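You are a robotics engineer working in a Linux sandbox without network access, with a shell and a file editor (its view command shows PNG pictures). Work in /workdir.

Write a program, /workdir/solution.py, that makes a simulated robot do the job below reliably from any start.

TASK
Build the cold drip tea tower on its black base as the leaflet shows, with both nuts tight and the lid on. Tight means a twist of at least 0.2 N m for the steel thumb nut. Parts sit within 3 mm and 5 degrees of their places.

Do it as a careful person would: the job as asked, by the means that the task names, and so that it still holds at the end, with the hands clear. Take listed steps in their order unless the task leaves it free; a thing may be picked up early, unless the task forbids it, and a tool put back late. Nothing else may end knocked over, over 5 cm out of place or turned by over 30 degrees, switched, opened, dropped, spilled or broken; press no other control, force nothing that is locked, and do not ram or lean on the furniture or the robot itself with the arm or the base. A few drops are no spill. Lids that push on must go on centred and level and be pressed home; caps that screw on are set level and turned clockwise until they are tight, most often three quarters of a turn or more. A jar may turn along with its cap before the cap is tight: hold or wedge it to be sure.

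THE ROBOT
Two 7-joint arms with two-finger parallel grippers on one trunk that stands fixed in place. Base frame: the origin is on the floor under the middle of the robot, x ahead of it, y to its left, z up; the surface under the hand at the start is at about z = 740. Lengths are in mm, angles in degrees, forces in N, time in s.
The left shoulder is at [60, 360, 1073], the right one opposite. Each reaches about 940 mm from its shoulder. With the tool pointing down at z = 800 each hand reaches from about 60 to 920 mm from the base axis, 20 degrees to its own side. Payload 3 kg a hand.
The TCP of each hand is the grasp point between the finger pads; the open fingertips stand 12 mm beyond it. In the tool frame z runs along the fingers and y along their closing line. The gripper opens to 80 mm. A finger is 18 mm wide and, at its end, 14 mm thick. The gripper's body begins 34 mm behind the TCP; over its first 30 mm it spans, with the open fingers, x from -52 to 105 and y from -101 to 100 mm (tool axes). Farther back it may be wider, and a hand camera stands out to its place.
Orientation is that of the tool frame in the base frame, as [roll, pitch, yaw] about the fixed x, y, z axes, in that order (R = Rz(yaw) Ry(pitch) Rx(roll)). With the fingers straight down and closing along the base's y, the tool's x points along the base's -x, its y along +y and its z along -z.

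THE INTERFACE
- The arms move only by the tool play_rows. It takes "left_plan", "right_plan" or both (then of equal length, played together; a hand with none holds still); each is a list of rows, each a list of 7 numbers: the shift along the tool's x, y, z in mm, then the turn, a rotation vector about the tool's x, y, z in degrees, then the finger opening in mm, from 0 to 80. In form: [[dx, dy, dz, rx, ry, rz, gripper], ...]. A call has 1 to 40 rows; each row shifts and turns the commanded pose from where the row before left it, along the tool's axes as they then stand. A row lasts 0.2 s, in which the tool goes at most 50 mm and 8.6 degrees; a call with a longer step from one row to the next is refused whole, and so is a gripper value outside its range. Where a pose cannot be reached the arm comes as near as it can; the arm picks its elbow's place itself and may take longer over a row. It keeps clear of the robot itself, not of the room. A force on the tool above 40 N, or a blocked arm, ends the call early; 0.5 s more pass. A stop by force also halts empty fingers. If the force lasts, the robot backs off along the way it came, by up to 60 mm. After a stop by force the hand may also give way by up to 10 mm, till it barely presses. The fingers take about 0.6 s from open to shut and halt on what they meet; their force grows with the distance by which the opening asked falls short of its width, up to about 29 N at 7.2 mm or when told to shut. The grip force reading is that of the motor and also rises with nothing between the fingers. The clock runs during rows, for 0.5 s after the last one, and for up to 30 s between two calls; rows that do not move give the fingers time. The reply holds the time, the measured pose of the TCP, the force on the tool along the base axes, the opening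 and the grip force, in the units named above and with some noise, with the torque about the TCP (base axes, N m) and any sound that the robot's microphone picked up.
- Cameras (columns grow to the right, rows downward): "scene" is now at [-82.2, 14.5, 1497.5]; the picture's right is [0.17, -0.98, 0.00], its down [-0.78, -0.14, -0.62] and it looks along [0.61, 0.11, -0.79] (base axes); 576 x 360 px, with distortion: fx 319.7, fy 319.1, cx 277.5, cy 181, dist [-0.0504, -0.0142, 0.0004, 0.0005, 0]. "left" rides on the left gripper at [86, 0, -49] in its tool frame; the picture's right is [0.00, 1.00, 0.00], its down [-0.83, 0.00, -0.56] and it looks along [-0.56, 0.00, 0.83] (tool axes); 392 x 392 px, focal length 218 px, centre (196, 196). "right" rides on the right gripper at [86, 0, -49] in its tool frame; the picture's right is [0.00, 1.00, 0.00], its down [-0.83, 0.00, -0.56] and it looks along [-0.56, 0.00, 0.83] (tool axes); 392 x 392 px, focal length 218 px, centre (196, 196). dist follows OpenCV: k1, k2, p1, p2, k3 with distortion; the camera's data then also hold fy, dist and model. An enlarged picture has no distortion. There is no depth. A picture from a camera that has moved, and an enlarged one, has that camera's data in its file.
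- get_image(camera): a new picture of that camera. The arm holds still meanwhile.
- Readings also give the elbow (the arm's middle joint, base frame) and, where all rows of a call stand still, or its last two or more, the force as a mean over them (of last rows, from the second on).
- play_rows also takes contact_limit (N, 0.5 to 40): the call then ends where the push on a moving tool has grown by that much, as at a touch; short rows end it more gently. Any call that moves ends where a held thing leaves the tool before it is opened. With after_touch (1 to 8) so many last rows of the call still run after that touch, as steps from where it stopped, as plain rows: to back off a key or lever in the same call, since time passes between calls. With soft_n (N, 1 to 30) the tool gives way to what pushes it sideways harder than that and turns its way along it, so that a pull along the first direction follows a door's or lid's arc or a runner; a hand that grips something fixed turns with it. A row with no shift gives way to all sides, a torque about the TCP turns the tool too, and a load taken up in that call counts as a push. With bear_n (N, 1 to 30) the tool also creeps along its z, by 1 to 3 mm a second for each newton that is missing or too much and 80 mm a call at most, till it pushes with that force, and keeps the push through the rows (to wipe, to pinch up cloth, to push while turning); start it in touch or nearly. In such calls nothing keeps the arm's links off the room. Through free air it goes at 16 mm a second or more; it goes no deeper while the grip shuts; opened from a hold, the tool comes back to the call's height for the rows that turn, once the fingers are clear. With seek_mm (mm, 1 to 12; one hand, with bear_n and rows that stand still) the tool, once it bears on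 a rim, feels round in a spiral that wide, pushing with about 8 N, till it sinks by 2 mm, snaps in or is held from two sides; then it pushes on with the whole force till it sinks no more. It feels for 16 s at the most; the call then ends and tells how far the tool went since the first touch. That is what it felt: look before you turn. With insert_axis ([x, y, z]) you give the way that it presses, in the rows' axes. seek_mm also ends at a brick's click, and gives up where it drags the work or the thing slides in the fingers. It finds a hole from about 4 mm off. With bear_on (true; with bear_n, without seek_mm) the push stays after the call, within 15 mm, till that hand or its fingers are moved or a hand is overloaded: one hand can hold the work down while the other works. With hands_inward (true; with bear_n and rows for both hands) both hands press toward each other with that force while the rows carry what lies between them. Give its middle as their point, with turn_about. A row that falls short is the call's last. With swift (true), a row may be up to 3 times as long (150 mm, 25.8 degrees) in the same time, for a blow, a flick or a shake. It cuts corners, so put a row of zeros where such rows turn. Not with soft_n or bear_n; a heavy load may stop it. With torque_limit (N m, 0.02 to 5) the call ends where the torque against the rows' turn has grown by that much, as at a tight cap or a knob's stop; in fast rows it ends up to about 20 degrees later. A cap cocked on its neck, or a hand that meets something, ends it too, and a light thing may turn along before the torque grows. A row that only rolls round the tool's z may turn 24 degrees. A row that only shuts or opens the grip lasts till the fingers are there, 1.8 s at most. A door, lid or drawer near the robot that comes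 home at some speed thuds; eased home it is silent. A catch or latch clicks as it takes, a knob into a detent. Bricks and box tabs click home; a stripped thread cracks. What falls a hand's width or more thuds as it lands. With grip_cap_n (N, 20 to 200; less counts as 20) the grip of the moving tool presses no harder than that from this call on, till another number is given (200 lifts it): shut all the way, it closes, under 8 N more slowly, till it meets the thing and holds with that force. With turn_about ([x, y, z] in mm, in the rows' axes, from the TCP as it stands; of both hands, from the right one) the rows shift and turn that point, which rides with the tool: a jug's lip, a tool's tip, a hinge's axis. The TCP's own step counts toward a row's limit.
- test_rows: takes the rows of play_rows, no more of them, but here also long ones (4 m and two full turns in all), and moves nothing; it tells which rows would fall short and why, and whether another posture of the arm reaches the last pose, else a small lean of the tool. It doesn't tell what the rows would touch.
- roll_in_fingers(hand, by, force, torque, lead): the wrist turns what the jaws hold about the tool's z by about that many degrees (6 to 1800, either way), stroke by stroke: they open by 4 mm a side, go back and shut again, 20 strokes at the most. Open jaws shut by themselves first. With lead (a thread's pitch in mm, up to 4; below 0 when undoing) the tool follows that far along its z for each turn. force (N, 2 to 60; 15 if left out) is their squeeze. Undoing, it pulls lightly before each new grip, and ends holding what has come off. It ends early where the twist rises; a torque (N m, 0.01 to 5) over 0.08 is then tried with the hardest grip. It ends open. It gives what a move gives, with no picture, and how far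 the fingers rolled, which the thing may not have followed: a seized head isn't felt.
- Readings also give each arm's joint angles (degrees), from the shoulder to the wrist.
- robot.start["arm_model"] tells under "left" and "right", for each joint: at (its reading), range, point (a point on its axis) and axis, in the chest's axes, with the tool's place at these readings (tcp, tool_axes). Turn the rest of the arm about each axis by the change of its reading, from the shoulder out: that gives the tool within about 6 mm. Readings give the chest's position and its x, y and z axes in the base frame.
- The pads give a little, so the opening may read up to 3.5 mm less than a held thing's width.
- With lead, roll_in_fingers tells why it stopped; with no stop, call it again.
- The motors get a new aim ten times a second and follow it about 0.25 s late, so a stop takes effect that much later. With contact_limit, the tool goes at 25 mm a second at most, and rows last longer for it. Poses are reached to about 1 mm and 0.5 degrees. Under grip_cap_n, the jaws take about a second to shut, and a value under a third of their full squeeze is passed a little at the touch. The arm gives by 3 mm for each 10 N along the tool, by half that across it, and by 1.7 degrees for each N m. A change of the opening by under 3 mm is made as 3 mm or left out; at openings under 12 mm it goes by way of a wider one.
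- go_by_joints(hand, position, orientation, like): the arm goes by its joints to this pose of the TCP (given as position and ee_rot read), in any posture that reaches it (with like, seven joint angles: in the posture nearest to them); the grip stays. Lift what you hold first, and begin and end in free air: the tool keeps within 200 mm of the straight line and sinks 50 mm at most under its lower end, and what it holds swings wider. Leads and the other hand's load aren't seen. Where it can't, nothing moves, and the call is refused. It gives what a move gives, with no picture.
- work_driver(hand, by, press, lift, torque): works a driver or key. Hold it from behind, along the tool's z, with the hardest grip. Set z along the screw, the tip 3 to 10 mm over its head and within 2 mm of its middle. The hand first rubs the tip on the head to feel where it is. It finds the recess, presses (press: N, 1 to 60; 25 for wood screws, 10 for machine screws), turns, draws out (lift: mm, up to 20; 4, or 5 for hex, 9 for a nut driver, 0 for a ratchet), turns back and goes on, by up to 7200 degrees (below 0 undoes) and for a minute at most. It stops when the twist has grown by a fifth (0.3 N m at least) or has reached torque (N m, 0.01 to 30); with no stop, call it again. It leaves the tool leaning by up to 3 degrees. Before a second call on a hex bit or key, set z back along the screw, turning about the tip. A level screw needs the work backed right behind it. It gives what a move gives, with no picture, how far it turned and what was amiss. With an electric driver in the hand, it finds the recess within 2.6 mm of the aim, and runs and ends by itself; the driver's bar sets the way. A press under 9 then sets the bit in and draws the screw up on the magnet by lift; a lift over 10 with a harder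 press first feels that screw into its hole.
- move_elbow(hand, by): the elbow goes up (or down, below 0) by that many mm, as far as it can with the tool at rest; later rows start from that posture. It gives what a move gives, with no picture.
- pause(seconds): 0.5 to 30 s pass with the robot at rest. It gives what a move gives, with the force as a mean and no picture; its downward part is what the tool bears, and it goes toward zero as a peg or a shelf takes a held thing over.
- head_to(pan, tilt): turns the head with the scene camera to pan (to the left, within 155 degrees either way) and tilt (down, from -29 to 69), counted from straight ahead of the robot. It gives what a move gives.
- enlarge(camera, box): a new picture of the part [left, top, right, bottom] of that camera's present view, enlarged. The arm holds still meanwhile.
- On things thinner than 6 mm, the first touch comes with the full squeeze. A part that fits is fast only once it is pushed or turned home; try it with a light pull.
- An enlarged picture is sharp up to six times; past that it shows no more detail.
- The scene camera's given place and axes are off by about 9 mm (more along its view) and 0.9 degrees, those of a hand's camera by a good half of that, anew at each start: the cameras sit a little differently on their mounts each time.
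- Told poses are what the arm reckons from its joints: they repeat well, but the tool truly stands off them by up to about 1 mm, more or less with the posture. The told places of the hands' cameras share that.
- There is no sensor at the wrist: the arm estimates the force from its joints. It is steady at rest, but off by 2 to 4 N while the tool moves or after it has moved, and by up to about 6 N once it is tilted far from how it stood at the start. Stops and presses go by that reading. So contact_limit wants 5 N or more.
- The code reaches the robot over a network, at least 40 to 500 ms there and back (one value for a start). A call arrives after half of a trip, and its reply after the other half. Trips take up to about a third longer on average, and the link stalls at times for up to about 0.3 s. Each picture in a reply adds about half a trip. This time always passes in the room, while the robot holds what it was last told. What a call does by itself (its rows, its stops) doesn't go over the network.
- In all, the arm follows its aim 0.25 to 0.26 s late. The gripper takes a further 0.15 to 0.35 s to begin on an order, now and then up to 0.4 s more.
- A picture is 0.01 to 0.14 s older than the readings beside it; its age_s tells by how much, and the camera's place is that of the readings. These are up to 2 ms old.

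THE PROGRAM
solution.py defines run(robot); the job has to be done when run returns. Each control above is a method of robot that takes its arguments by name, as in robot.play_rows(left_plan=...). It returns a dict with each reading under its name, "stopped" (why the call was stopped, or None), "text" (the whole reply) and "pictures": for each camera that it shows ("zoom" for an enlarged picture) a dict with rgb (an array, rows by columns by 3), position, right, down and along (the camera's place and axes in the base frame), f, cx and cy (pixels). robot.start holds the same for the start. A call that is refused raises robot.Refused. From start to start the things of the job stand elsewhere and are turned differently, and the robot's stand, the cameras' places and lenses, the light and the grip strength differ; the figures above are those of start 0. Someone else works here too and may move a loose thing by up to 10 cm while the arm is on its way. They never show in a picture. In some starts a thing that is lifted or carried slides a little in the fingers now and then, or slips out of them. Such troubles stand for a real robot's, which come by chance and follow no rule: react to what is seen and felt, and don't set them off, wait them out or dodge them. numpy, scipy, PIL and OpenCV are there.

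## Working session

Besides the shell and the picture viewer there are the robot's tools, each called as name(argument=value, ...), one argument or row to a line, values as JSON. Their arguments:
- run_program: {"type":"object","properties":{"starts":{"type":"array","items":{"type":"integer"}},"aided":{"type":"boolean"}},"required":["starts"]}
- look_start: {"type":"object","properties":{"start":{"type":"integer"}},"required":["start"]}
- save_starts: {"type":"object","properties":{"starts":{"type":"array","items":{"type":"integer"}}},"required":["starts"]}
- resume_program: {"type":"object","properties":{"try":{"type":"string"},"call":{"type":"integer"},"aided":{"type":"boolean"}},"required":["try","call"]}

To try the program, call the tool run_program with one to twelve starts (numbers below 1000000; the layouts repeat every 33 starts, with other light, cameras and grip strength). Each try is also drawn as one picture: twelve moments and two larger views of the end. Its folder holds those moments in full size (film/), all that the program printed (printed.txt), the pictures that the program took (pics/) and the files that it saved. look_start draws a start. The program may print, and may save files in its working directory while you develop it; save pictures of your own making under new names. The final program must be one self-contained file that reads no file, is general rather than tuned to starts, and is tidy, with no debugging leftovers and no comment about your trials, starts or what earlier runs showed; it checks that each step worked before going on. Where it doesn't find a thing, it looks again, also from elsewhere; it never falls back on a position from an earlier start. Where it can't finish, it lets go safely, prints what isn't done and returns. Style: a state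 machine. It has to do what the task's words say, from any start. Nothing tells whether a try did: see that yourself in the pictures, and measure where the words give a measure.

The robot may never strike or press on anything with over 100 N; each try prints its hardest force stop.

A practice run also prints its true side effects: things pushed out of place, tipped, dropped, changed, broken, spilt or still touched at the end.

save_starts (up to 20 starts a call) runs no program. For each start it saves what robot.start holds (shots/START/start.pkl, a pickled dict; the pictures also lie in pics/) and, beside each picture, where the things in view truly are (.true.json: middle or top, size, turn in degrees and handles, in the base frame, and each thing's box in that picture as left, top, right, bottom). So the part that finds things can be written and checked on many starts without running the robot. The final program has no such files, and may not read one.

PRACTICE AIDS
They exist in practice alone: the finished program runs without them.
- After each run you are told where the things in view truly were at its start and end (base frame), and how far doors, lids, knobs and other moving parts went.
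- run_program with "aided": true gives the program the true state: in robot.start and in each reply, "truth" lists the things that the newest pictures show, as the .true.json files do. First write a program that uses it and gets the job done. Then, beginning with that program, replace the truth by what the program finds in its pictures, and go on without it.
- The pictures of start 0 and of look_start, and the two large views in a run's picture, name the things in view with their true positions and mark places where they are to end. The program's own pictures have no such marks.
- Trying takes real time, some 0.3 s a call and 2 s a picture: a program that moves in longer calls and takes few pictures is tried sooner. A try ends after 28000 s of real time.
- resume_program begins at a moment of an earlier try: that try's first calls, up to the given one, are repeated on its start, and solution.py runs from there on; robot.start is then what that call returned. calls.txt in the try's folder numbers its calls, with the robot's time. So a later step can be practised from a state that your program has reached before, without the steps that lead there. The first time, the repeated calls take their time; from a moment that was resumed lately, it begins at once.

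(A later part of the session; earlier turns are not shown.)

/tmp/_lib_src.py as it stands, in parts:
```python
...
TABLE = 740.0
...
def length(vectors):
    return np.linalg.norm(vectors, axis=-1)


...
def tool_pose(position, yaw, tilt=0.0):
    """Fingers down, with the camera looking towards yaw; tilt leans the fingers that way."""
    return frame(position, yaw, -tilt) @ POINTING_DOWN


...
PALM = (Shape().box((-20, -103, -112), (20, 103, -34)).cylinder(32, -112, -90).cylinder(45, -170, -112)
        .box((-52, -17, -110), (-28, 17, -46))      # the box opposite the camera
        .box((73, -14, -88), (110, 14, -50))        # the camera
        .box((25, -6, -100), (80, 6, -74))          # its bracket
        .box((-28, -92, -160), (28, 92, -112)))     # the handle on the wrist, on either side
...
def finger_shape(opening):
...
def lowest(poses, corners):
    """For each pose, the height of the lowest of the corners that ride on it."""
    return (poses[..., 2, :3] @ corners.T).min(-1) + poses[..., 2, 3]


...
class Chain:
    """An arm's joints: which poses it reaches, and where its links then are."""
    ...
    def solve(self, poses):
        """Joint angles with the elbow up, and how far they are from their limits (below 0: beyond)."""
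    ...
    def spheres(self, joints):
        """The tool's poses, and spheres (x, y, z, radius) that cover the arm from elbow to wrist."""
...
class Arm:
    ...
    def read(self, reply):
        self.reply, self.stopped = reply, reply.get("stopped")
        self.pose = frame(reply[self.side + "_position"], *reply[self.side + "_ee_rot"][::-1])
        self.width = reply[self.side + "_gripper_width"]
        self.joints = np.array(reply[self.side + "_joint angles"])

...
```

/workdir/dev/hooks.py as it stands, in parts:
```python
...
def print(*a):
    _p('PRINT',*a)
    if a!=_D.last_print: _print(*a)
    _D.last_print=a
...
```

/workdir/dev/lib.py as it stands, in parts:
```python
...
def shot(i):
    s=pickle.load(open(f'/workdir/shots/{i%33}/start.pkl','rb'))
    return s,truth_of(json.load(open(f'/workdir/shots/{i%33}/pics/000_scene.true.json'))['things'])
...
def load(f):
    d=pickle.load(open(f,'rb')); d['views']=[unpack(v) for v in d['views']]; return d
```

```bash
cd /workdir; cat dev/lib.py | head -40; cat > dev/t61.py <<'E'
exec(open('/workdir/dev/lib.py').read())
st=pickle.load(open('/workdir/shots/0/start.pkl','rb'))
ch=Chain(st,'left'); print(ch.limits, ch.shoulder)
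for z in (757,786,815):
  for tilt in (0,15,30,38,45,50,55,60,65,70,75,80):
    rs=np.arange(700,1000,2.0)
    poses=np.array([tool_pose((ch.shoulder[0]+r,ch.shoulder[1],z),180,-tilt) for r in rs])
    j,e=ch.solve(poses)
    ok=np.flatnonzero(e>=0)
    if not len(ok): print(z,tilt,'none'); continue
    i=ok[-1]
    tools,balls=ch.spheres(j[i:i+1])
    print(z,tilt,'reach',rs[i],'j',j[i].round(),'palm low',round(lowest(poses[i],PALM.corners)-TABLE),'balls low',round((balls[0,:,2]-balls[0,:,3]).min()-TABLE), 'fing',round(lowest(poses[i],finger_shape(76).corners)-TABLE))
E
OMP_NUM_THREADS=1 python3 dev/t61.py
```

```text
import pickle,json,time,sys,glob,os
_src=''.join(open(f).read()+'\n' for f in sorted(glob.glob('/workdir/src/*.py')))
open('/tmp/_lib_src.py','w').write(_src)
exec(compile(_src,'/tmp/_lib_src.py','exec'))
np.set_printoptions(precision=2,suppress=True,linewidth=200)
NAMES={'tea tower base':'base','amber tea flask':'flask','green leaf glass':'green glass','blue water glass':'blue glass','dark lower shelf':'dark shelf','pale upper shelf':'pale shelf','leaf sieve':'sieve','wooden tower lid':'lid','steel thumb nut':'first nut','tea tower leaflet':'leaflet'}
def truth_of(things):
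    T={}
    for t in things:
        n=NAMES.get(t['name'])
        if n is None: continue
        if n in T: n='second nut'
        T[n]=frame([*t['centre'][:2],t['centre'][2]-t['size'][2]/2],t['yaw'])
    return T
def shot(i):
    s=pickle.load(open(f'/workdir/shots/{i%33}/start.pkl','rb'))
    return s,truth_of(json.load(open(f'/workdir/shots/{i%33}/pics/000_scene.true.json'))['things'])
def overlay(view, bodies, others=(), scale=2, colours=((255,0,255),(0,255,255),(255,255,0),(255,0,0))):
    im=cv2.resize(view.rgb,None,fx=scale,fy=scale,interpolation=cv2.INTER_CUBIC).copy()
    for k,b in enumerate(bodies):
        pts,_=view.outline(b,[o for o in list(others)+list(bodies) if o is not b])
        for u,v in view.project(pts)*scale:
            cv2.circle(im,(int(u*8-4),int(v*8-4)),6,colours[k%len(colours)],-1,cv2.LINE_AA,3)
    return im
def sheet(images,out,cols=3,size=520):
    from PIL import Image
    rows=(len(images)+cols-1)//cols
    W=Image.new('RGB',(cols*size,rows*size))
    for k,im in enumerate(images):
        im=Image.fromarray(im); s=size/max(im.size); im=im.resize((int(im.width*s),int(im.height*s)),Image.LANCZOS)
        W.paste(im,((k%cols)*size,(k//cols)*size))
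    W.save(out)
def topview(places,extra=(),title=''):
    im=np.full((700,700,3),255,np.uint8)
    def px(p): return np.stack([350-(p[...,1]-50)*0.7,700-(p[...,0]-100)*0.7],-1)
    for n,p in places.items():
        for h in SHAPES[n].hulls:
            cv2.polylines(im,[cv2.convexHull(px(apply(p,h)).astype(np.int32))],True,(0,0,0),1)
        cv2.putText(im,n,tuple(px(p[:3,3]).astype(int).tolist()),0,0.45,(200,0,0),1)
    for b in extra:
[[-164.  164.]
 [ -99.   99.]
 [-164.  164.]
 [  30.  174.]
 [-164.  164.]
 [ -33.  179.]
 [-209.  119.]] [  59.87  360.09 1073.3 ]
757 0 reach 798.0 j [  -0.   81.    0.   32.   -0.   67. -180.] palm low 51 balls low 149 fing 5
757 15 reach 842.0 j [  -0.   82.    0.   36.   -0.   48. -180.] palm low 45 balls low 143 fing 3
757 30 reach 874.0 j [  -0.   86.    0.   35.   -0.   30. -180.] palm low 31 balls low 101 fing 2
757 38 reach 884.0 j [  -0.   88.    0.   34.    0.   20. -180.] palm low 21 balls low 75 fing 2
757 45 reach 888.0 j [  -0.   90.    0.   34.    0.   11. -180.] palm low 13 balls low 50 fing 2
757 50 reach 888.0 j [  -0.   92.    0.   34.    0.    4. -180.] palm low 7 balls low 32 fing 2
757 55 reach 886.0 j [  -0.   94.    0.   32.    0.   -2. -180.] palm low 1 balls low 13 fing 3
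757 60 reach 880.0 j [  -0.   95.    0.   35.   -0.  -10. -180.] palm low -5 balls low -7 fing 3
757 65 reach 874.0 j [  -0.   98.    0.   31.   -0.  -15. -180.] palm low -11 balls low -26 fing 4
757 70 reach 862.0 j [  -0.   97.    0.   36.   -0.  -24. -180.] palm low -16 balls low -46 fing 4
757 75 reach 848.0 j [  -0.   98.    0.   39.   -0.  -32. -180.] palm low -21 balls low -65 fing 5
757 80 none
786 0 reach 802.0 j [  -0.   79.    0.   32.   -0.   69. -180.] palm low 80 balls low 178 fing 34
786 15 reach 848.0 j [  -0.   80.    0.   34.   -0.   51. -180.] palm low 74 balls low 172 fing 32
786 30 reach 882.0 j [  -0.   85.    0.   32.   -0.   33. -180.] palm low 60 balls low 130 fing 31
786 38 reach 892.0 j [  -0.   86.    0.   34.    0.   22. -180.] palm low 50 balls low 104 fing 31
786 45 reach 898.0 j [  -0.   89.    0.   32.    0.   14. -180.] palm low 42 balls low 79 fing 31
786 50 reach 898.0 j [  -0.   89.    0.   34.    0.    7. -180.] palm low 36 balls low 61 fing 31
786 55 reach 896.0 j [  -0.   90.    0.   35.    0.   -0. -180.] palm low 30 balls low 42 fing 32
786 60 reach 892.0 j [  -0.   92.    0.   35.   -0.   -7. -180.] palm low 24 balls low 22 fing 32
786 65 reach 886.0 j [  -0.   94.    0.   34.   -0.  -13. -180.] palm low 18 balls low 3 fing 33
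786 70 reach 878.0 j [  -0.   97.    0.   32.   -0.  -19. -180.] palm low 13 balls low -17 fing 33
786 75 reach 866.0 j [  -0.   98.    0.   34.   -0.  -27. -180.] palm low 8 balls low -36 fing 34
786 80 none
815 0 reach 804.0 j [  -0.   76.    0.   34.   -0.   71. -180.] palm low 109 balls low 207 fing 63
815 15 reach 852.0 j [  -0.   78.    0.   33.   -0.   53. -180.] palm low 103 balls low 201 fing 61
815 30 reach 888.0 j [  -0.   83.    0.   31.   -0.   36. -180.] palm low 89 balls low 159 fing 60
815 38 reach 900.0 j [  -0.   85.    0.   31.    0.   26. -180.] palm low 79 balls low 133 fing 60
815 45 reach 906.0 j [  -0.   87.    0.   31.    0.   17. -180.] palm low 71 balls low 108 fing 60
815 50 reach 906.0 j [  -0.   86.    0.   36.    0.    8. -180.] palm low 65 balls low 90 fing 60
815 55 reach 906.0 j [  -0.   88.    0.   34.    0.    2. -180.] palm low 59 balls low 71 fing 61
815 60 reach 904.0 j [  -0.   92.    0.   31.    0.   -3. -180.] palm low 53 balls low 51 fing 61
815 65 reach 898.0 j [  -0.   92.    0.   33.   -0.  -10. -180.] palm low 47 balls low 32 fing 62
815 70 reach 890.0 j [  -0.   94.    0.   34.   -0.  -17. -180.] palm low 42 balls low 12 fing 62
815 75 reach 880.0 j [  -0.   96.    0.   33.   -0.  -24. -180.] palm low 37 balls low -7 fing 63
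815 80 reach 868.0 j [  -0.   98.    0.   32.   -0.  -30. -180.] palm low 32 balls low -27 fing 64
```

```bash
cd /workdir; for s in 120 124 121; do echo == $s; grep -v "go_by_joints\|rows\|STATE\|calibrate\|route" runs/036_start$s/log.txt | cut -c1-220 | tail -45 | head -32; done
```

```text
== 120
[1050.3 c510]   accept find_in_tower flask False q [0.19] col 0.00 [394.23 -20.76 763.77] yaw 88.31 lean 0.00 moved  | truth-est [572.77 194.76 -23.77] yaw -78.0 tilt 0
[1050.3 c510]   accept find_on_top flask False q [0.31 0.3  0.3  0.29] col 0.00 [729.29  89.75 783.08] yaw -98.94 lean 90.00 moved  | truth-est [242.24 116.93 -10.08] yaw -78.0 tilt 0
[1050.3 c510]   leaflet [729.99 381.44 740.26] yaw 2.61 lean 0.01 | truth-est [0.02 0.55 0.24] yaw 3.0 tilt 0
[1111.1 c533]   accept confirm base True q [0.72] col 0.82 [394.48 -22.07 740.  ] yaw 88.36 lean 0.00 moved [-0.14 -0.13 -0.  ] | truth-est [0.52 0.07 0.  ] yaw -92.0 tilt 0
[1111.1 c533]   accept find flask False q [0.31 0.28 0.28 0.24] col 0.63 [956.33 176.81 767.76] yaw -115.59 lean 90.00 moved  | truth-est [-20.67   7.53   5.24] yaw -78.0 tilt 0
[1111.1 c533]   accept find_in_tower flask False q [0.27] col 0.00 [393.88 -21.38 763.39] yaw 88.36 lean 0.01 moved  | truth-est [573.13 195.37 -23.39] yaw -78.0 tilt 0
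[1111.1 c533]   accept find_on_top flask True q [0.53 0.31 0.3  0.3 ] col 0.00 [393.81 -21.32 829.93] yaw -180.00 lean 180.00 moved  | truth-est [573.19 195.32 -23.93] yaw -78.0 tilt 0
[1111.1 c533]   leaflet [729.99 381.44 740.26] yaw 2.61 lean 0.01 
[1111.1 c533]   choose flask left RELAY w 56 tilt 45 gap 3 ease 36 [376.81 -21.32 813.93] part lean 180
[1150.4 c537]   accept inspect flask False q [0.41 0.4  0.27 0.2 ] col 0.00 [396.94 -22.24 830.06] yaw -180.00 lean 180.00 moved [ 3.13 -0.92  0.13] | truth-est [570.06 196.24 -24.06] yaw -78.0 tilt 0
[1150.4 c538]   accept flask no fits
[1150.4 c538] PRINT look_around, flask: the part is not where it was
[1161.7 c542]   accept find_in_tower flask False q [0.24] col 0.00 [393.67 -20.12 764.04] yaw 88.36 lean 0.00 moved  | truth-est [573.33 194.12 -24.04] yaw -78.0 tilt 0
[1215.0 c582]   accept confirm base True q [0.74] col 0.86 [394.59 -22.11 740.  ] yaw 88.45 lean 0.00 moved [ 0.11 -0.04  0.  ] | truth-est [0.41 0.11 0.  ] yaw -92.0 tilt 0
[1215.0 c582]   accept find flask False q [0.34 0.33 0.29] col 0.73 [953.67 174.43 805.79] yaw 180.00 lean 180.00 moved  | truth-est [13.33 -0.43  0.21] yaw -78.0 tilt 0
[1215.0 c582]   accept find_in_tower flask False q [0.22] col 0.00 [394.38 -23.39 764.11] yaw 88.45 lean 0.00 moved  | truth-est [572.62 197.39 -24.11] yaw -78.0 tilt 0
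[1215.0 c582]   accept find_on_top flask False q [0.31 0.31 0.31 0.29] col 0.00 [ 815.02 -112.47  781.35] yaw 83.15 lean 90.00 moved  | truth-est [155.09 319.32  -8.35] yaw -78.0 tilt 0
[1215.0 c582]   leaflet [729.99 381.44 740.26] yaw 2.61 lean 0.01 | truth-est [0.02 0.55 0.24] yaw 3.0 tilt 0
[1271.8 c603]   accept confirm base True q [0.69] col 0.82 [394.69 -22.02 740.  ] yaw 88.37 lean 0.00 moved [0.09 0.09 0.  ] | truth-est [0.31 0.02 0.  ] yaw -92.0 tilt 0
[1271.8 c603]   accept find flask False q [0.33 0.29 0.28] col 0.71 [953.66 174.42 805.8 ] yaw -180.00 lean 180.00 moved  | truth-est [13.34 -0.42  0.2 ] yaw -78.0 tilt 0
[1271.8 c603]   accept find_in_tower flask False q [0.19] col 0.00 [394.3 -23.6 763.8] yaw 88.37 lean 0.00 moved  | truth-est [572.7 197.6 -23.8] yaw -78.0 tilt 0
[1271.8 c603]   accept find_on_top flask False q [0.31 0.31 0.29 0.29] col 0.00 [ 815.02 -112.47  781.35] yaw 83.15 lean 90.00 moved  | truth-est [155.09 319.32  -8.35] yaw -78.0 tilt 0
[1271.8 c603]   leaflet [729.99 381.44 740.26] yaw 2.61 lean 0.01 
[1326.4 c623]   accept confirm base True q [0.65] col 0.78 [394.78 -22.17 740.  ] yaw 88.33 lean 0.00 moved [ 0.1  -0.15  0.  ] | truth-est [0.22 0.17 0.  ] yaw -92.0 tilt 0
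[1326.4 c623]   accept find flask False q [0.28 0.27 0.26 0.25] col 0.64 [955.97 177.25 767.65] yaw 163.03 lean 90.00 moved  | truth-est [-20.47   6.59   5.35] yaw -78.0 tilt 0
[1326.4 c623]   accept find_in_tower flask False q [0.19] col 0.00 [394.32 -21.59 763.44] yaw 88.33 lean 0.00 moved  | truth-est [572.68 195.59 -23.44] yaw -78.0 tilt 0
[1326.4 c623]   accept find_on_top flask False q [0.32 0.32 0.31 0.3 ] col 0.00 [735.41 149.79 782.42] yaw -96.83 lean 90.00 moved  | truth-est [235.34  57.    -9.43] yaw -78.0 tilt 0
[1326.4 c623]   leaflet [729.99 381.44 740.26] yaw 2.61 lean 0.01 | truth-est [0.02 0.55 0.24] yaw 3.0 tilt 0
[1389.0 c646]   accept confirm base True q [0.7] col 0.83 [394.61 -22.13 740.  ] yaw 88.39 lean 0.00 moved [-0.18  0.04  0.  ] | truth-est [0.39 0.13 0.  ] yaw -92.0 tilt 0
[1389.0 c646]   accept find flask False q [0.28 0.27 0.26 0.25] col 0.64 [955.97 177.25 767.65] yaw 163.03 lean 90.00 moved  | truth-est [-20.47   6.59   5.35] yaw -78.0 tilt 0
[1389.0 c646]   accept find_in_tower flask False q [0.24] col 0.00 [393.66 -22.31 763.56] yaw 88.39 lean 0.01 moved  | truth-est [573.34 196.32 -23.56] yaw -78.0 tilt 0
[1389.0 c646]   accept find_on_top flask False q [0.32 0.32 0.31 0.3 ] col 0.00 [735.41 149.79 782.42] yaw -96.83 lean 90.00 moved  | truth-est [235.34  57.    -9.43] yaw -78.0 tilt 0
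== 124
[1462.1 c851]   accept find_in_tower pale shelf False q [0.13] col 0.00 [616.18 126.52 936.13] yaw 3.62 lean 0.00 moved  | truth-est [ 244.82 -141.52 -196.13] yaw 101.0 tilt 0
[1462.1 c851]   accept find_on_top pale shelf False q [0.36 0.33 0.28 0.26] col 0.00 [607.1  156.61 764.26] yaw 3.72 lean 0.00 moved  | truth-est [ 253.9  -171.61  -24.26] yaw 101.0 tilt 0
[1462.1 c851]   leaflet [745.67 445.04 739.94] yaw -8.04 lean 0.01 
[1507.7 c871]   accept confirm base True q [0.57] col 0.48 [612.51 127.47 740.  ] yaw 3.72 lean 0.00 moved [ 0.16  0.   -0.  ] | truth-est [-0.51 -0.47  0.  ] yaw 4.0 tilt 0
[1507.7 c871]   accept pale shelf no fits
[1507.7 c871]   accept find_in_tower pale shelf False q [0.12] col 0.00 [614.71 126.43 936.01] yaw 3.62 lean 0.00 moved  | truth-est [ 246.29 -141.43 -196.01] yaw 101.0 tilt 0
[1507.7 c871]   accept find_on_top pale shelf False q [0.37 0.3  0.25 0.24] col 0.00 [604.5  127.91 857.4 ] yaw 2.61 lean 0.01 moved  | truth-est [ 256.5  -142.91 -117.4 ] yaw 101.0 tilt 0
[1507.7 c871]   leaflet [745.67 445.04 739.94] yaw -8.04 lean 0.01 | truth-est [-1.65 -2.04  0.56] yaw -8.0 tilt 0
[1563.6 c894]   accept confirm base True q [0.56] col 0.48 [612.53 127.44 740.  ] yaw 3.77 lean 0.00 moved [ 0.02 -0.03  0.  ] | truth-est [-0.53 -0.44  0.  ] yaw 4.0 tilt 0
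[1563.6 c894]   accept pale shelf no fits
[1563.6 c894]   accept find_in_tower pale shelf False q [0.12] col 0.00 [614.74 126.44 936.15] yaw 3.61 lean 0.00 moved  | truth-est [ 246.26 -141.44 -196.15] yaw 101.0 tilt 0
[1563.6 c894]   accept find_on_top pale shelf False q [0.32 0.3  0.26 0.25] col 0.00 [608.47  96.35 764.37] yaw 3.95 lean 0.00 moved  | truth-est [ 252.53 -111.35  -24.37] yaw 101.0 tilt 0
[1563.6 c894]   leaflet [745.67 445.04 739.94] yaw -8.04 lean 0.01 
[1563.6 c894] PRINT survey, pale shelf: the pale shelf is not seen
[1638.7 c936]   accept confirm base True q [0.63] col 0.46 [612.76 127.25 740.  ] yaw 3.77 lean 0.00 moved [ 0.23 -0.2   0.  ] | truth-est [-0.76 -0.25  0.  ] yaw 4.0 tilt 0
[1638.7 c936]   accept find pale shelf True q [0.75 0.74 0.73 0.73] col 0.97 [861.15 -15.25 740.58] yaw 101.70 lean 0.00 moved  | truth-est [-0.15  0.25 -0.58] yaw 101.0 tilt 0
[1638.7 c936]   leaflet [745.67 445.04 739.94] yaw -8.04 lean 0.01 | truth-est [-1.65 -2.04  0.56] yaw -8.0 tilt 0
[1638.7 c936] PRINT choose, pale shelf: neither hand can get at the part
[1701.2 c978]   accept confirm base True q [0.56] col 0.47 [612.64 127.45 740.  ] yaw 3.75 lean 0.00 moved [-0.12  0.2   0.  ] | truth-est [-0.64 -0.45  0.  ] yaw 4.0 tilt 0
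[1701.2 c978]   accept pale shelf no fits
[1701.2 c978]   accept find_in_tower pale shelf False q [0.15] col 0.00 [613.58 126.77 936.07] yaw 3.53 lean 0.00 moved  | truth-est [ 247.42 -141.77 -196.07] yaw 101.0 tilt 0
[1701.2 c978]   accept find_on_top pale shelf False q [0.45 0.37 0.31 0.31] col 0.00 [601.86 156.46 764.17] yaw 3.73 lean 0.00 moved  | truth-est [ 259.14 -171.46  -24.17] yaw 101.0 tilt 0
[1701.2 c978]   leaflet [745.67 445.04 739.94] yaw -8.04 lean 0.01 | truth-est [-1.65 -2.04  0.56] yaw -8.0 tilt 0
[1743.3 c999]   accept confirm base True q [0.58] col 0.50 [612.17 127.48 740.  ] yaw 3.78 lean 0.00 moved [-0.47  0.04  0.  ] | truth-est [-0.17 -0.48  0.  ] yaw 4.0 tilt 0
[1743.3 c999]   accept pale shelf no fits
[1743.3 c999]   accept find_in_tower pale shelf False q [0.13] col 0.00 [615.   126.84 936.31] yaw 3.55 lean 0.00 moved  | truth-est [ 246.   -141.84 -196.31] yaw 101.0 tilt 0
[1743.3 c999]   accept find_on_top pale shelf False q [0.42 0.35 0.29 0.26] col 0.00 [609.36 156.92 764.39] yaw 3.76 lean 0.00 moved  | truth-est [ 251.64 -171.92  -24.39] yaw 101.0 tilt 0
[1743.3 c999]   leaflet [745.67 445.04 739.94] yaw -8.04 lean 0.01 
[1790.1 c1019]   accept confirm base True q [0.56] col 0.49 [612.34 127.52 740.  ] yaw 3.74 lean 0.00 moved [0.17 0.03 0.  ] | truth-est [-0.34 -0.52  0.  ] yaw 4.0 tilt 0
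[1790.1 c1019]   accept pale shelf no fits
[1790.1 c1019]   accept find_in_tower pale shelf False q [0.12] col 0.00 [614.39 126.86 936.05] yaw 3.48 lean 0.00 moved  | truth-est [ 246.61 -141.86 -196.05] yaw 101.0 tilt 0
[1790.1 c1019]   accept find_on_top pale shelf False q [0.42 0.29 0.25 0.23] col 0.00 [618.85 159.88 764.34] yaw 3.67 lean 0.00 moved  | truth-est [ 242.15 -174.88  -24.34] yaw 101.0 tilt 0
== 121
[ 961.7 c489]   leaflet [708.42 395.47 740.86] yaw -1.52 lean 0.02 | truth-est [-1.42  2.48 -0.36] yaw -1.0 tilt 0
[1014.7 c509]   accept confirm base True q [0.81] col 0.84 [496.47  71.77 740.  ] yaw -0.73 lean 0.00 moved [-0.03  0.11 -0.  ] | truth-est [-0.47  0.23  0.  ] yaw -1.0 tilt 0
[1014.7 c509]   accept find flask False q [0.34 0.33 0.33 0.22] col 0.56 [1015.27  155.64  767.69] yaw 66.95 lean 90.00 moved  | truth-est [ 8.44 15.82 -0.69] yaw -27.0 tilt 91
[1014.7 c509]   accept find_in_tower flask False q [0.21] col 0.00 [496.49  72.83 763.15] yaw -0.73 lean 0.00 moved  | truth-est [514.51  68.17 -29.15] yaw -27.0 tilt 91
[1014.7 c509]   accept find_on_top flask False q [0.34 0.31 0.3  0.3 ] col 0.00 [801.28 -78.93 781.48] yaw 99.69 lean 90.00 moved  | truth-est [213.72 187.18 -14.48] yaw -27.0 tilt 91
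[1014.7 c509]   leaflet [708.42 395.47 740.86] yaw -1.52 lean 0.02 | truth-est [-1.42  2.48 -0.36] yaw -1.0 tilt 0
[1074.5 c532]   accept confirm base True q [0.82] col 0.84 [496.45  71.93 740.  ] yaw -0.87 lean 0.00 moved [-0.02  0.16  0.  ] | truth-est [-0.45  0.07  0.  ] yaw -1.0 tilt 0
[1074.5 c532]   accept find flask False q [0.34 0.33 0.33 0.22] col 0.56 [1015.15  155.69  767.74] yaw -112.41 lean 90.00 moved  | truth-est [ 8.42 15.82 -0.74] yaw -27.0 tilt 91
[1074.5 c532]   accept find_in_tower flask False q [0.21] col 0.00 [496.35  72.1  763.95] yaw -0.87 lean 0.00 moved  | truth-est [514.65  68.9  -29.95] yaw -27.0 tilt 91
[1074.5 c532]   accept find_on_top flask False q [0.34 0.31 0.3  0.3 ] col 0.00 [801.28 -78.93 781.48] yaw 99.69 lean 90.00 moved  | truth-est [213.72 187.18 -14.48] yaw -27.0 tilt 91
[1074.5 c532]   leaflet [708.42 395.47 740.86] yaw -1.52 lean 0.02 
[1074.5 c532] PRINT survey, flask: the flask is not seen
[1108.1 c535]   accept find_in_tower flask False q [0.16] col 0.00 [496.97  71.81 764.04] yaw -0.87 lean 0.00 moved  | truth-est [514.03  69.19 -30.04] yaw -27.0 tilt 91
[1158.7 c575]   accept confirm base True q [0.83] col 0.87 [496.56  71.66 740.  ] yaw -0.81 lean 0.00 moved [ 0.12 -0.27  0.  ] | truth-est [-0.56  0.34  0.  ] yaw -1.0 tilt 0
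[1158.7 c575]   accept find flask True q [0.42 0.42 0.41 0.34] col 0.64 [991.42 113.78 767.94] yaw -122.27 lean 90.00 moved  | truth-est [ 1.87 -0.63 -0.94] yaw -27.0 tilt 91
[1158.7 c575]   leaflet [708.42 395.47 740.86] yaw -1.52 lean 0.02 | truth-est [-1.42  2.48 -0.36] yaw -1.0 tilt 0
[1158.7 c575] PRINT choose, flask: neither hand can get at the part
[1227.3 c617]   accept confirm base True q [0.83] col 0.87 [496.5   71.64 740.  ] yaw -0.68 lean 0.00 moved [-0.07 -0.01  0.  ] | truth-est [-0.5   0.36  0.  ] yaw -1.0 tilt 0
[1227.3 c617]   accept find flask False q [0.33 0.33 0.32 0.26] col 0.53 [1015.39  154.99  767.88] yaw -113.18 lean 90.00 moved  | truth-est [ 8.57 16.36 -0.88] yaw -27.0 tilt 91
[1227.3 c617]   accept find_in_tower flask False q [0.24] col 0.00 [496.06  72.62 764.64] yaw -0.68 lean 0.00 moved  | truth-est [514.94  68.38 -30.64] yaw -27.0 tilt 91
[1227.3 c617]   accept find_on_top flask False q [0.33 0.31 0.31 0.3 ] col 0.00 [794.83 -66.99 781.68] yaw -81.42 lean 90.00 moved  | truth-est [221.19 175.37 -14.68] yaw -27.0 tilt 91
[1227.3 c617]   leaflet [708.42 395.47 740.86] yaw -1.52 lean 0.02 | truth-est [-1.42  2.48 -0.36] yaw -1.0 tilt 0
[1281.6 c638]   accept confirm base True q [0.81] col 0.84 [496.48  71.53 740.  ] yaw -0.67 lean 0.00 moved [-0.01 -0.11  0.  ] | truth-est [-0.48  0.47  0.  ] yaw -1.0 tilt 0
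[1281.6 c638]   accept find flask False q [0.34 0.33 0.31 0.26] col 0.57 [1015.36  155.19  767.88] yaw -111.41 lean 90.00 moved  | truth-est [ 8.36 16.26 -0.88] yaw -27.0 tilt 91
[1281.6 c638]   accept find_in_tower flask False q [0.2] col 0.00 [495.84  72.89 763.8 ] yaw -0.67 lean 0.00 moved  | truth-est [515.16  68.11 -29.8 ] yaw -27.0 tilt 91
[1281.6 c638]   accept find_on_top flask False q [0.3  0.3  0.29 0.29] col 0.00 [521.34  22.97 792.48] yaw -2.19 lean 90.00 moved  | truth-est [456.7  119.74 -25.49] yaw -27.0 tilt 91
[1281.6 c638]   leaflet [708.42 395.47 740.86] yaw -1.52 lean 0.02 | truth-est [-1.42  2.48 -0.36] yaw -1.0 tilt 0
[1334.7 c658]   accept confirm base True q [0.82] col 0.83 [496.47  71.67 740.  ] yaw -0.77 lean 0.00 moved [-0.02  0.13  0.  ] | truth-est [-0.47  0.33  0.  ] yaw -1.0 tilt 0
[1334.7 c658]   accept find flask False q [0.34 0.33 0.33 0.26] col 0.56 [1015.52  155.16  767.85] yaw -111.87 lean 90.00 moved  | truth-est [ 8.32 16.24 -0.85] yaw -27.0 tilt 91
[1334.7 c658]   accept find_in_tower flask False q [0.21] col 0.00 [496.1   72.89 763.41] yaw -0.77 lean 0.00 moved  | truth-est [514.9   68.11 -29.41] yaw -27.0 tilt 91
[1334.7 c658]   accept find_on_top flask False q [0.33 0.33 0.31 0.29] col 0.00 [526.45  24.41 791.28] yaw 176.45 lean 90.01 moved  | truth-est [451.57 117.72 -24.28] yaw -27.0 tilt 91
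[1334.7 c658]   leaflet [708.42 395.47 740.86] yaw -1.52 lean 0.02 | truth-est [-1.42  2.48 -0.36] yaw -1.0 tilt 0
```

```bash
cd /workdir; for s in 120 124; do echo == $s; grep -v "go_by_joints\|rows\|calibrate\|route" runs/036_start$s/log.txt | cut -c1-200 | grep -n "PRINT" | head -5; done; grep -v "go_by_joints\|rows\|calibrate\|route" runs/036_start120/log.txt | cut -c1-220 | sed -n 1,45p
```

```text
== 120
25:[ 139.8 c79] PRINT choose, flask: neither hand can get at the part
32:[ 196.6 c123] PRINT choose, flask: neither hand can get at the part
61:[ 479.7 c234] PRINT look_around, flask: the part is not where it was
85:[ 711.5 c342] PRINT survey, flask: the flask is not seen
93:[ 796.5 c385] PRINT choose, flask: neither hand can get at the part
== 124
76:[ 257.5 c146] PRINT INJECTED DROP dark tilt -8
78:[ 261.9 c149] PRINT carry, dark shelf: the part has left the fingers
178:[ 534.2 c311] PRINT INJECTED DROP sieve tilt -8
180:[ 538.8 c314] PRINT carry, sieve: the part has left the fingers
252:[ 771.2 c447] PRINT INJECTED DROP pale tilt 7
[   0.0 c0] STATE park flask cpu 0 pics 0
[  15.5 c9] STATE find_base flask cpu 1 pics 0
[  59.5 c40]   sight_base q 0.68
[  79.9 c53] STATE survey flask cpu 5 pics 15
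[  96.3 c67]   accept find blue glass True q [0.73] col 0.73 [343.81 163.36 740.08] yaw 0.00 lean 0.00 moved  | truth-est [ 0.19 -0.36 -0.28] yaw -63.0 tilt 0
[  96.3 c67]   accept find green glass True q [0.48] col 0.76 [829.1   89.28 740.15] yaw -0.00 lean 0.00 moved  | truth-est [-0.1   0.72 -0.3 ] yaw 103.0 tilt 0
[  96.3 c67]   accept find flask True q [0.5] col 0.82 [896.91 182.22 739.9 ] yaw 0.00 lean 0.00 moved  | truth-est [ 0.08 -0.22  0.1 ] yaw -78.0 tilt 0
[  96.3 c67]   accept find pale shelf True q [0.94] col 0.96 [739.73 110.69 740.19] yaw 84.03 lean 0.00 moved  | truth-est [ 1.27 -0.69 -0.19] yaw 84.0 tilt 0
[  96.3 c67]   accept find dark shelf True q [0.73] col 0.93 [ 778.23 -140.95  739.53] yaw 174.18 lean 0.00 moved  | truth-est [ 0.77 -0.05  0.47] yaw 174.0 tilt 0
[  96.3 c67]   accept find lid True q [0.72] col 0.94 [534.77 204.97 740.11] yaw 0.00 lean 0.00 moved  | truth-est [ 1.23  0.03 -0.36] yaw -24.0 tilt 0
[  96.3 c67]   accept find sieve True q [0.76] col 0.93 [536.53  78.99 740.77] yaw 0.00 lean 0.01 moved  | truth-est [ 0.47  0.01 -0.57] yaw 63.0 tilt 0
[  96.3 c67]   accept find first nut True q [0.85] col 1.00 [336.09 256.74 740.07] yaw 10.09 lean 0.00 moved  | truth-est [ 0.9   0.26 -0.07] yaw 85.0 tilt 0
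[  96.3 c67]   accept find second nut True q [0.74] col 0.91 [610.81 156.49 740.3 ] yaw 10.05 lean 0.00 moved  | truth-est [ 1.19 -0.49 -0.3 ] yaw 24.0 tilt 0
[  96.3 c67]   leaflet [729.99 381.44 740.26] yaw 2.61 lean 0.01 
[  96.3 c67] STATE choose flask cpu 24 pics 23
[  96.3 c67]   choose flask left RELAY w 56 tilt 30 gap 23 ease 21 [896.92 182.22 785.9 ] part lean 0
[  96.3 c67] STATE approach flask cpu 28 pics 23
[ 131.7 c73]   accept confirm flask True q [0.93] col 0.29 [896.7  181.53 739.99] yaw 0.00 lean 0.00 moved [-0.22 -0.7   0.08] | truth-est [0.3  0.47 0.01] yaw -78.0 tilt 0
[ 131.7 c74] STATE grasp flask cpu 28 pics 25
[ 137.5 c76]   lower free 
[ 137.5 c77]   accept confirm flask False q [0.09] col 0.00 [901.88 188.38 739.92] yaw -0.00 lean 0.00 moved [ 5.18  6.86 -0.07] | truth-est [ 65.12 -14.38   0.08] yaw -78.0 tilt 0
[ 139.8 c78] STATE look_around flask cpu 28 pics 26
[ 139.8 c79]   accept find flask True q [0.95] col 0.40 [967.6  173.46 739.76] yaw -0.00 lean 0.00 moved  | truth-est [-0.6   0.54  0.24] yaw -78.0 tilt 0
[ 139.8 c79] STATE choose flask cpu 29 pics 27
[ 139.8 c79] PRINT choose, flask: neither hand can get at the part
[ 139.8 c79] STATE recover flask cpu 29 pics 27
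[ 145.2 c82] STATE survey flask cpu 29 pics 27
[ 196.6 c123]   accept confirm base True q [0.72] col 0.86 [394.78 -22.25 740.  ] yaw 88.32 lean 0.00 moved [ 0.04 -0.2   0.  ] | truth-est [0.22 0.25 0.  ] yaw -92.0 tilt 0
[ 196.6 c123]   accept find flask True q [0.39 0.34 0.34] col 0.65 [949.03 175.36 767.94] yaw 174.94 lean 90.00 moved  | truth-est [-14.95   0.92   5.06] yaw -78.0 tilt 0
[ 196.6 c123]   leaflet [729.99 381.44 740.26] yaw 2.61 lean 0.01 | truth-est [0.02 0.55 0.24] yaw 3.0 tilt 0
[ 196.6 c123] STATE choose flask cpu 48 pics 43
[ 196.6 c123] PRINT choose, flask: neither hand can get at the part
[ 196.6 c123] STATE recover flask cpu 50 pics 43
[ 220.2 c125] STATE survey flask cpu 50 pics 43
[ 269.9 c165]   accept confirm base True q [0.72] col 0.86 [394.8  -22.33 740.  ] yaw 88.41 lean 0.00 moved [ 0.03 -0.08  0.  ] | truth-est [0.2  0.33 0.  ] yaw -92.0 tilt 0
[ 269.9 c165]   accept find flask False q [0.34 0.34] col 0.73 [954.03 174.03 805.7 ] yaw 180.00 lean 180.00 moved  | truth-est [12.97 -0.03  0.3 ] yaw -78.0 tilt 0
[ 269.9 c165]   accept find_in_tower flask False q [0.2] col 0.00 [394.35 -23.81 764.1 ] yaw 88.41 lean 0.00 moved  | truth-est [572.65 197.81 -24.1 ] yaw -78.0 tilt 0
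[ 269.9 c165]   accept find_on_top flask False q [0.34 0.33 0.32 0.31] col 0.00 [734.81 149.77 782.57] yaw -97.75 lean 90.00 moved  | truth-est [236.78  56.91  -9.58] yaw -78.0 tilt 0
[ 269.9 c165]   leaflet [729.99 381.44 740.26] yaw 2.61 lean 0.01 | truth-est [0.02 0.55 0.24] yaw 3.0 tilt 0
[ 325.0 c186]   accept confirm base True q [0.67] col 0.82 [394.81 -22.3  740.  ] yaw 88.34 lean 0.00 moved [0.   0.04 0.  ] | truth-est [0.19 0.3  0.  ] yaw -92.0 tilt 0
[ 325.0 c186]   accept find flask False q [0.35 0.24] col 0.72 [954.07 174.14 805.71] yaw 180.00 lean 180.00 moved  | truth-est [12.93 -0.14  0.29] yaw -78.0 tilt 0
[ 325.0 c186]   accept find_in_tower flask False q [0.19] col 0.00 [394.38 -21.51 763.88] yaw 88.34 lean 0.00 moved  | truth-est [572.62 195.51 -23.88] yaw -78.0 tilt 0
[ 325.0 c186]   accept find_on_top flask False q [0.34 0.33 0.32 0.31] col 0.00 [734.81 149.77 782.57] yaw -97.75 lean 90.00 moved  | truth-est [236.78  56.91  -9.58] yaw -78.0 tilt 0
[ 325.0 c186]   leaflet [729.99 381.44 740.26] yaw 2.61 lean 0.01 
[ 379.4 c206]   accept confirm base True q [0.67] col 0.77 [394.86 -22.4  740.  ] yaw 88.31 lean 0.00 moved [ 0.05 -0.11  0.  ] | truth-est [0.14 0.4  0.  ] yaw -92.0 tilt 0
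```

```bash
cd /workdir; grep -v "go_by_joints\|rows\|calibrate\|route" runs/036_start124/log.txt | cut -c1-220 | grep "pale" | head -40; cat > dev/t62.py <<'E'
exec(open('/workdir/dev/lib.py').read())
from collections import defaultdict
D=defaultdict(list)
for i in range(33):
    s,T=shot(i)
    sh=[Chain(s,k).shoulder for k in ('left','right')]
    for n,p in T.items(): D[n].append(round(min(length(p[:2,3]-q[:2]) for q in sh)))
for n in D: print(n,sorted(D[n]))
E
python3 dev/t62.py
```

```text
[  81.5 c66]   accept find pale shelf True q [0.77] col 0.76 [857.52 -18.27 740.34] yaw 96.73 lean 0.00 moved  | truth-est [-0.52  0.27 -0.34] yaw 97.0 tilt 0
[ 153.4 c88]   accept confirm pale shelf True q [0.89] col 0.01 [859.17 -19.89 740.54] yaw 97.11 lean 0.00 moved [ 1.66 -1.62  0.2 ] | truth-est [-2.17  1.89 -0.54] yaw 97.0 tilt 0
[ 735.6 c425] STATE choose pale shelf cpu 117 pics 117
[ 735.6 c425]   choose pale shelf right RELAY w 70 tilt 22 gap 10 ease 11 [861.2  -65.17 757.34] part lean 0
[ 735.6 c425] STATE approach pale shelf cpu 118 pics 117
[ 754.6 c436]   accept inspect pale shelf True q [0.96 0.96] col 0.96 [857.42 -17.86 739.77] yaw 97.44 lean 0.01 moved [-0.09  0.41 -0.57] | truth-est [-0.42 -0.14  0.23] yaw 97.0 tilt 0
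[ 754.6 c437] STATE grasp pale shelf cpu 119 pics 119
[ 759.6 c440]   accept inspect pale shelf True q [0.91 0.91] col 0.87 [857.68 -17.76 740.14] yaw 97.39 lean 0.00 moved [0.25 0.1  0.37] | truth-est [-0.68 -0.24 -0.14] yaw 97.0 tilt 0
[ 763.7 c442]   accept confirm pale shelf True q [0.56] col 0.63 [857.3  -17.7  740.43] yaw 98.24 lean 0.00 moved [-0.38  0.06  0.29] | truth-est [-0.3  -0.3  -0.43] yaw 97.0 tilt 0
[ 767.8 c445] STATE lift pale shelf cpu 119 pics 121
[ 771.2 c447] PRINT INJECTED DROP pale tilt 7
[ 774.3 c449] STATE set_down pale shelf cpu 119 pics 121
[ 774.3 c450]   held pale shelf q 0.17 foot [ 4.84 46.9  15.94] moved [ 0.34 -0.11 -0.1 ] turn [ 0.03  0.37 -0.13] | truth-est [   5.36    2.99 -123.24] yaw 101.0 tilt 0
[ 775.4 c451] PRINT set_down, pale shelf: the part has left the fingers
[ 775.4 c451] STATE recover pale shelf cpu 119 pics 122
[ 778.9 c454] STATE survey pale shelf cpu 119 pics 122
[ 819.4 c492]   accept find pale shelf True q [0.71 0.69 0.69 0.63] col 0.76 [861.58 -15.43 740.81] yaw 100.42 lean 0.00 moved  | truth-est [-0.58  0.43 -0.81] yaw 101.0 tilt 0
[ 819.4 c492] STATE choose pale shelf cpu 132 pics 138
[ 819.4 c492] PRINT choose, pale shelf: neither hand can get at the part
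[ 819.4 c492] STATE recover pale shelf cpu 133 pics 138
[ 834.5 c494] STATE survey pale shelf cpu 133 pics 138
[ 875.3 c534]   accept pale shelf no fits
[ 875.3 c534]   accept find_in_tower pale shelf False q [0.16] col 0.00 [613.73 126.38 936.03] yaw 3.58 lean 0.00 moved  | truth-est [ 247.27 -141.38 -196.03] yaw 101.0 tilt 0
[ 875.3 c534]   accept find_on_top pale shelf False q [0.43 0.39 0.36 0.3 ] col 0.00 [609.23 127.22 857.8 ] yaw 3.60 lean 0.01 moved  | truth-est [ 251.77 -142.22 -117.8 ] yaw 101.0 tilt 0
[ 916.8 c555]   accept pale shelf no fits
[ 916.8 c555]   accept find_in_tower pale shelf False q [0.14] col 0.00 [612.9  126.31 936.35] yaw 3.58 lean 0.00 moved  | truth-est [ 248.1  -141.31 -196.35] yaw 101.0 tilt 0
[ 916.8 c555]   accept find_on_top pale shelf False q [0.31 0.26 0.26 0.26] col 0.00 [589.41 155.73 763.94] yaw 3.75 lean 0.00 moved  | truth-est [ 271.59 -170.73  -23.94] yaw 101.0 tilt 0
[ 963.9 c575]   accept pale shelf no fits
[ 963.9 c575]   accept find_in_tower pale shelf False q [0.11] col 0.00 [612.69 126.3  936.22] yaw 3.58 lean 0.00 moved  | truth-est [ 248.31 -141.3  -196.22] yaw 101.0 tilt 0
[ 963.9 c575]   accept find_on_top pale shelf False q [0.41 0.34 0.28 0.23] col 0.00 [618.95 160.22 764.37] yaw 3.66 lean 0.00 moved  | truth-est [ 242.05 -175.21  -24.37] yaw 101.0 tilt 0
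[1019.3 c598]   accept pale shelf no fits
[1019.3 c598]   accept find_in_tower pale shelf False q [0.11] col 0.00 [614.19 126.4  936.32] yaw 3.56 lean 0.00 moved  | truth-est [ 246.81 -141.4  -196.32] yaw 101.0 tilt 0
[1019.3 c598]   accept find_on_top pale shelf False q [0.41 0.33 0.25 0.25] col 0.00 [618.96 160.21 764.37] yaw 3.66 lean 0.00 moved  | truth-est [ 242.04 -175.21  -24.37] yaw 101.0 tilt 0
[1019.3 c598] PRINT survey, pale shelf: the pale shelf is not seen
[1019.3 c598] STATE recover pale shelf cpu 248 pics 178
[1051.9 c600] STATE survey pale shelf cpu 248 pics 178
[1093.8 c640]   accept find pale shelf True q [0.81 0.8  0.8  0.8 ] col 0.87 [861.93 -15.21 740.13] yaw 101.13 lean 0.00 moved  | truth-est [-0.93  0.21 -0.13] yaw 101.0 tilt 0
[1093.8 c640] STATE choose pale shelf cpu 260 pics 194
[1093.8 c640] PRINT choose, pale shelf: neither hand can get at the part
[1093.8 c640] STATE recover pale shelf cpu 261 pics 194
base [374, 393, 437, 448, 463, 471, 472, 476, 482, 487, 495, 500, 517, 517, 518, 522, 526, 526, 528, 534, 536, 538, 541, 546, 551, 552, 580, 582, 593, 595, 599, 610, 634]
flask [525, 548, 607, 630, 655, 685, 696, 712, 714, 732, 733, 738, 746, 756, 759, 760, 765, 769, 769, 800, 803, 805, 806, 809, 816, 822, 836, 842, 856, 860, 873, 893, 901]
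green glass [518, 621, 621, 632, 729, 746, 758, 762, 766, 787, 790, 791, 796, 808, 810, 815, 815, 822, 835, 837, 846, 858, 862, 865, 866, 873, 873, 881, 885, 885, 886, 891, 895]
blue glass [224, 244, 267, 277, 303, 306, 320, 322, 327, 336, 346, 354, 357, 367, 370, 375, 377, 380, 381, 397, 401, 405, 406, 419, 428, 438, 458, 472, 494, 521, 535, 589, 592]
dark shelf [481, 486, 487, 492, 524, 541, 554, 562, 597, 603, 614, 621, 625, 631, 632, 644, 654, 657, 659, 661, 661, 663, 664, 684, 684, 692, 693, 732, 745, 752, 789, 791, 833]
pale shelf [585, 660, 671, 678, 708, 715, 720, 725, 728, 729, 729, 737, 737, 737, 743, 749, 751, 754, 763, 765, 778, 780, 789, 804, 808, 814, 816, 818, 818, 821, 835, 864, 867]
sieve [229, 282, 317, 328, 331, 363, 376, 378, 380, 384, 394, 419, 424, 427, 442, 443, 458, 458, 459, 461, 479, 480, 508, 524, 550, 552, 554, 569, 577, 618, 669, 680, 710]
lid [246, 250, 296, 299, 327, 346, 364, 366, 377, 378, 389, 390, 409, 413, 414, 418, 426, 433, 435, 444, 455, 482, 494, 501, 501, 524, 541, 570, 573, 593, 599, 665, 753]
first nut [278, 293, 295, 314, 333, 353, 358, 374, 407, 421, 432, 437, 446, 453, 473, 485, 488, 489, 499, 541, 555, 574, 583, 609, 615, 649, 663, 678, 684, 705, 744, 755, 776]
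second nut [345, 348, 358, 376, 379, 381, 390, 413, 424, 430, 434, 448, 459, 468, 483, 491, 511, 514, 527, 539, 552, 553, 568, 588, 588, 599, 620, 626, 645, 647, 651, 677, 725]
leaflet [504, 521, 541, 541, 558, 563, 573, 579, 581, 584, 588, 598, 600, 611, 622, 628, 634, 635, 636, 643, 644, 648, 652, 665, 670, 671, 671, 686, 689, 695, 696, 698, 744]
```

```bash
cd /workdir; grep -v "go_by_joints\|rows\|calibrate\|route" runs/036_start127/log.txt | cut -c1-220 | tail -32; cat runs/036_start127/printed.txt | tail -30
```

```text
[  96.7 c68]   choose flask right RELAY w 56 tilt 15 gap 60 ease 36 [ 831.09 -124.94  785.38] part lean 0
[  96.7 c68] STATE approach flask cpu 28 pics 23
[ 135.3 c77]   accept confirm flask True q [0.8] col 0.83 [ 829.93 -125.66  740.18] yaw -0.00 lean 0.01 moved [-1.16 -0.72  0.8 ] | truth-est [ 0.07  0.66 -0.18] yaw -127.0 tilt 0
[ 135.3 c78] STATE grasp flask cpu 29 pics 25
[ 141.7 c80]   lower free 
[ 141.7 c81]   accept confirm flask True q [0.8] col 0.90 [ 829.52 -125.71  739.85] yaw -0.00 lean 0.01 moved [-0.41 -0.05 -0.33] | truth-est [0.48 0.71 0.15] yaw -127.0 tilt 0
[ 143.4 c82]   steer err [-0.28 -0.01  0.45] [-0.09 -0.03  0.17]
[ 146.9 c83]   lower free 
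[ 146.9 c84]   accept confirm flask True q [0.77] col 0.86 [ 829.9  -125.7   739.73] yaw -0.00 lean 0.01 moved [ 0.38  0.01 -0.12] | truth-est [0.1  0.69 0.27] yaw -127.0 tilt 0
[ 146.9 c84]   steer err [-0.1  -0.   -0.07] [-0.09 -0.03  0.17]
[ 150.0 c86] STATE lift flask cpu 29 pics 27
[ 153.8 c88] PRINT INJECTED DROP flask tilt -8
[ 157.3 c90] STATE set_down flask cpu 29 pics 27
[ 157.3 c91]   held flask q 0.30 foot [18.49  0.08 61.11] moved [ 6.48  0.08 16.63] turn [ 0.51  0.59 -0.31] | truth-est [  92.59   26.55 -110.66] yaw -74.0 tilt 90
[ 158.8 c92] PRINT set_down, flask: the part has left the fingers
[ 158.8 c92] STATE recover flask cpu 29 pics 28
[ 162.7 c95] STATE survey flask cpu 29 pics 28
[ 206.5 c133]   accept confirm base True q [0.8] col 0.83 [470.75 125.15 740.  ] yaw 97.03 lean 0.00 moved [0.54 0.37 0.  ] | truth-est [-0.75 -0.15  0.  ] yaw 97.0 tilt 0
[ 206.5 c133]   accept find flask True q [0.58 0.58 0.58 0.33] col 0.69 [ 892.65 -107.65  767.78] yaw -165.30 lean 90.00 moved  | truth-est [0.57 0.77 0.22] yaw -74.0 tilt 90
[ 206.5 c133]   leaflet [641.66 382.2  740.92] yaw 5.36 lean 0.03 | truth-est [-0.66 -0.26 -0.42] yaw 6.0 tilt 0
[ 206.5 c133] STATE choose flask cpu 46 pics 44
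[ 206.5 c133]   choose flask right RELAY w 56 tilt 45 gap 24 ease 12 [ 908.06 -103.35  767.78] part lean 90
[ 206.5 c133] STATE approach flask cpu 50 pics 44
[ 250.2 c145]   accept inspect flask True q [0.62 0.58 0.57 0.34] col 0.89 [939.32 -94.12 769.15] yaw 11.99 lean 90.00 moved [46.67 13.53  1.37] | truth-est [17.37  5.32 -1.15] yaw -74.0 tilt 90
[ 250.2 c146] STATE choose flask cpu 52 pics 46
[ 250.2 c146]   choose flask right RELAY w 56 tilt 38 gap 33 ease 17 [ 899.45 -105.69  769.15] part lean 90
[ 250.2 c146] STATE approach flask cpu 55 pics 46
[ 257.3 c149]   accept inspect flask True q [0.54 0.52 0.48 0.3 ] col 0.86 [ 892.8  -107.51  769.17] yaw -165.61 lean 90.00 moved [-46.51 -13.39   0.02] | truth-est [ 0.54  0.18 -1.17] yaw -74.0 tilt 90
[ 257.3 c150] STATE choose flask cpu 57 pics 48
[ 257.3 c150]   choose flask right RELAY w 56 tilt 45 gap 25 ease 13 [ 908.15 -102.99  769.17] part lean 90
[ 257.3 c150] STATE approach flask cpu 61 pics 48
[ 266.5 c153] END cpu 63 pics 49
Traceback (most recent call last):
  File "solution.py", line 2472, in run
    else: b.run()
          ~~~~~^^
  File "solution.py", line 1888, in run
    state = getattr(self, state.value)()
  File "solution.py", line 2443, in g
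    return f(b)
  File "solution.py", line 2053, in approach
    if not self.sight_part(scene.disturbed):
           ~~~~~~~~~~~~~~~^^^^^^^^^^^^^^^^^
  File "solution.py", line 2065, in sight_part
    return scene.inspect(name, views)
           ~~~~~~~~~~~~~^^^^^^^^^^^^^
  File "solution.py", line 1497, in inspect
    fits = [measure(views, body, others), *measure_fallen(views, shape, point, others, 18.0)]
                                           ~~~~~~~~~~~~~~^^^^^^^^^^^^^^^^^^^^^^^^^^^^^^^^^^^
  File "solution.py", line 807, in measure_fallen
    return [fit for fit in fits if shown(views, Body(shape, fit.pose), others)
                                   ~~~~~^^^^^^^^^^^^^^^^^^^^^^^^^^^^^^^^^^^^^^
  File "solution.py", line 787, in shown
    return any(view.share(body, others) > share for view in views)
  File "solution.py", line 787, in <genexpr>
    return any(view.share(body, others) > share for view in views)
               ~~~~~~~~~~^^^^^^^^^^^^^^
  File "solution.py", line 634, in share
    return len(self.outline(body, others)[0]) / len(outline_of(body, self.eye, [])[0])
           ~~~~~~~~~~~~~~~~~~~~~~~~~~~~~~~~~~~^~~~~~~~~~~~~~~~~~~~~~~~~~~~~~~~~~~~~~~~
ZeroDivisionError: division by zero
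calls 153 pics 49 t 266 cpu 63
```

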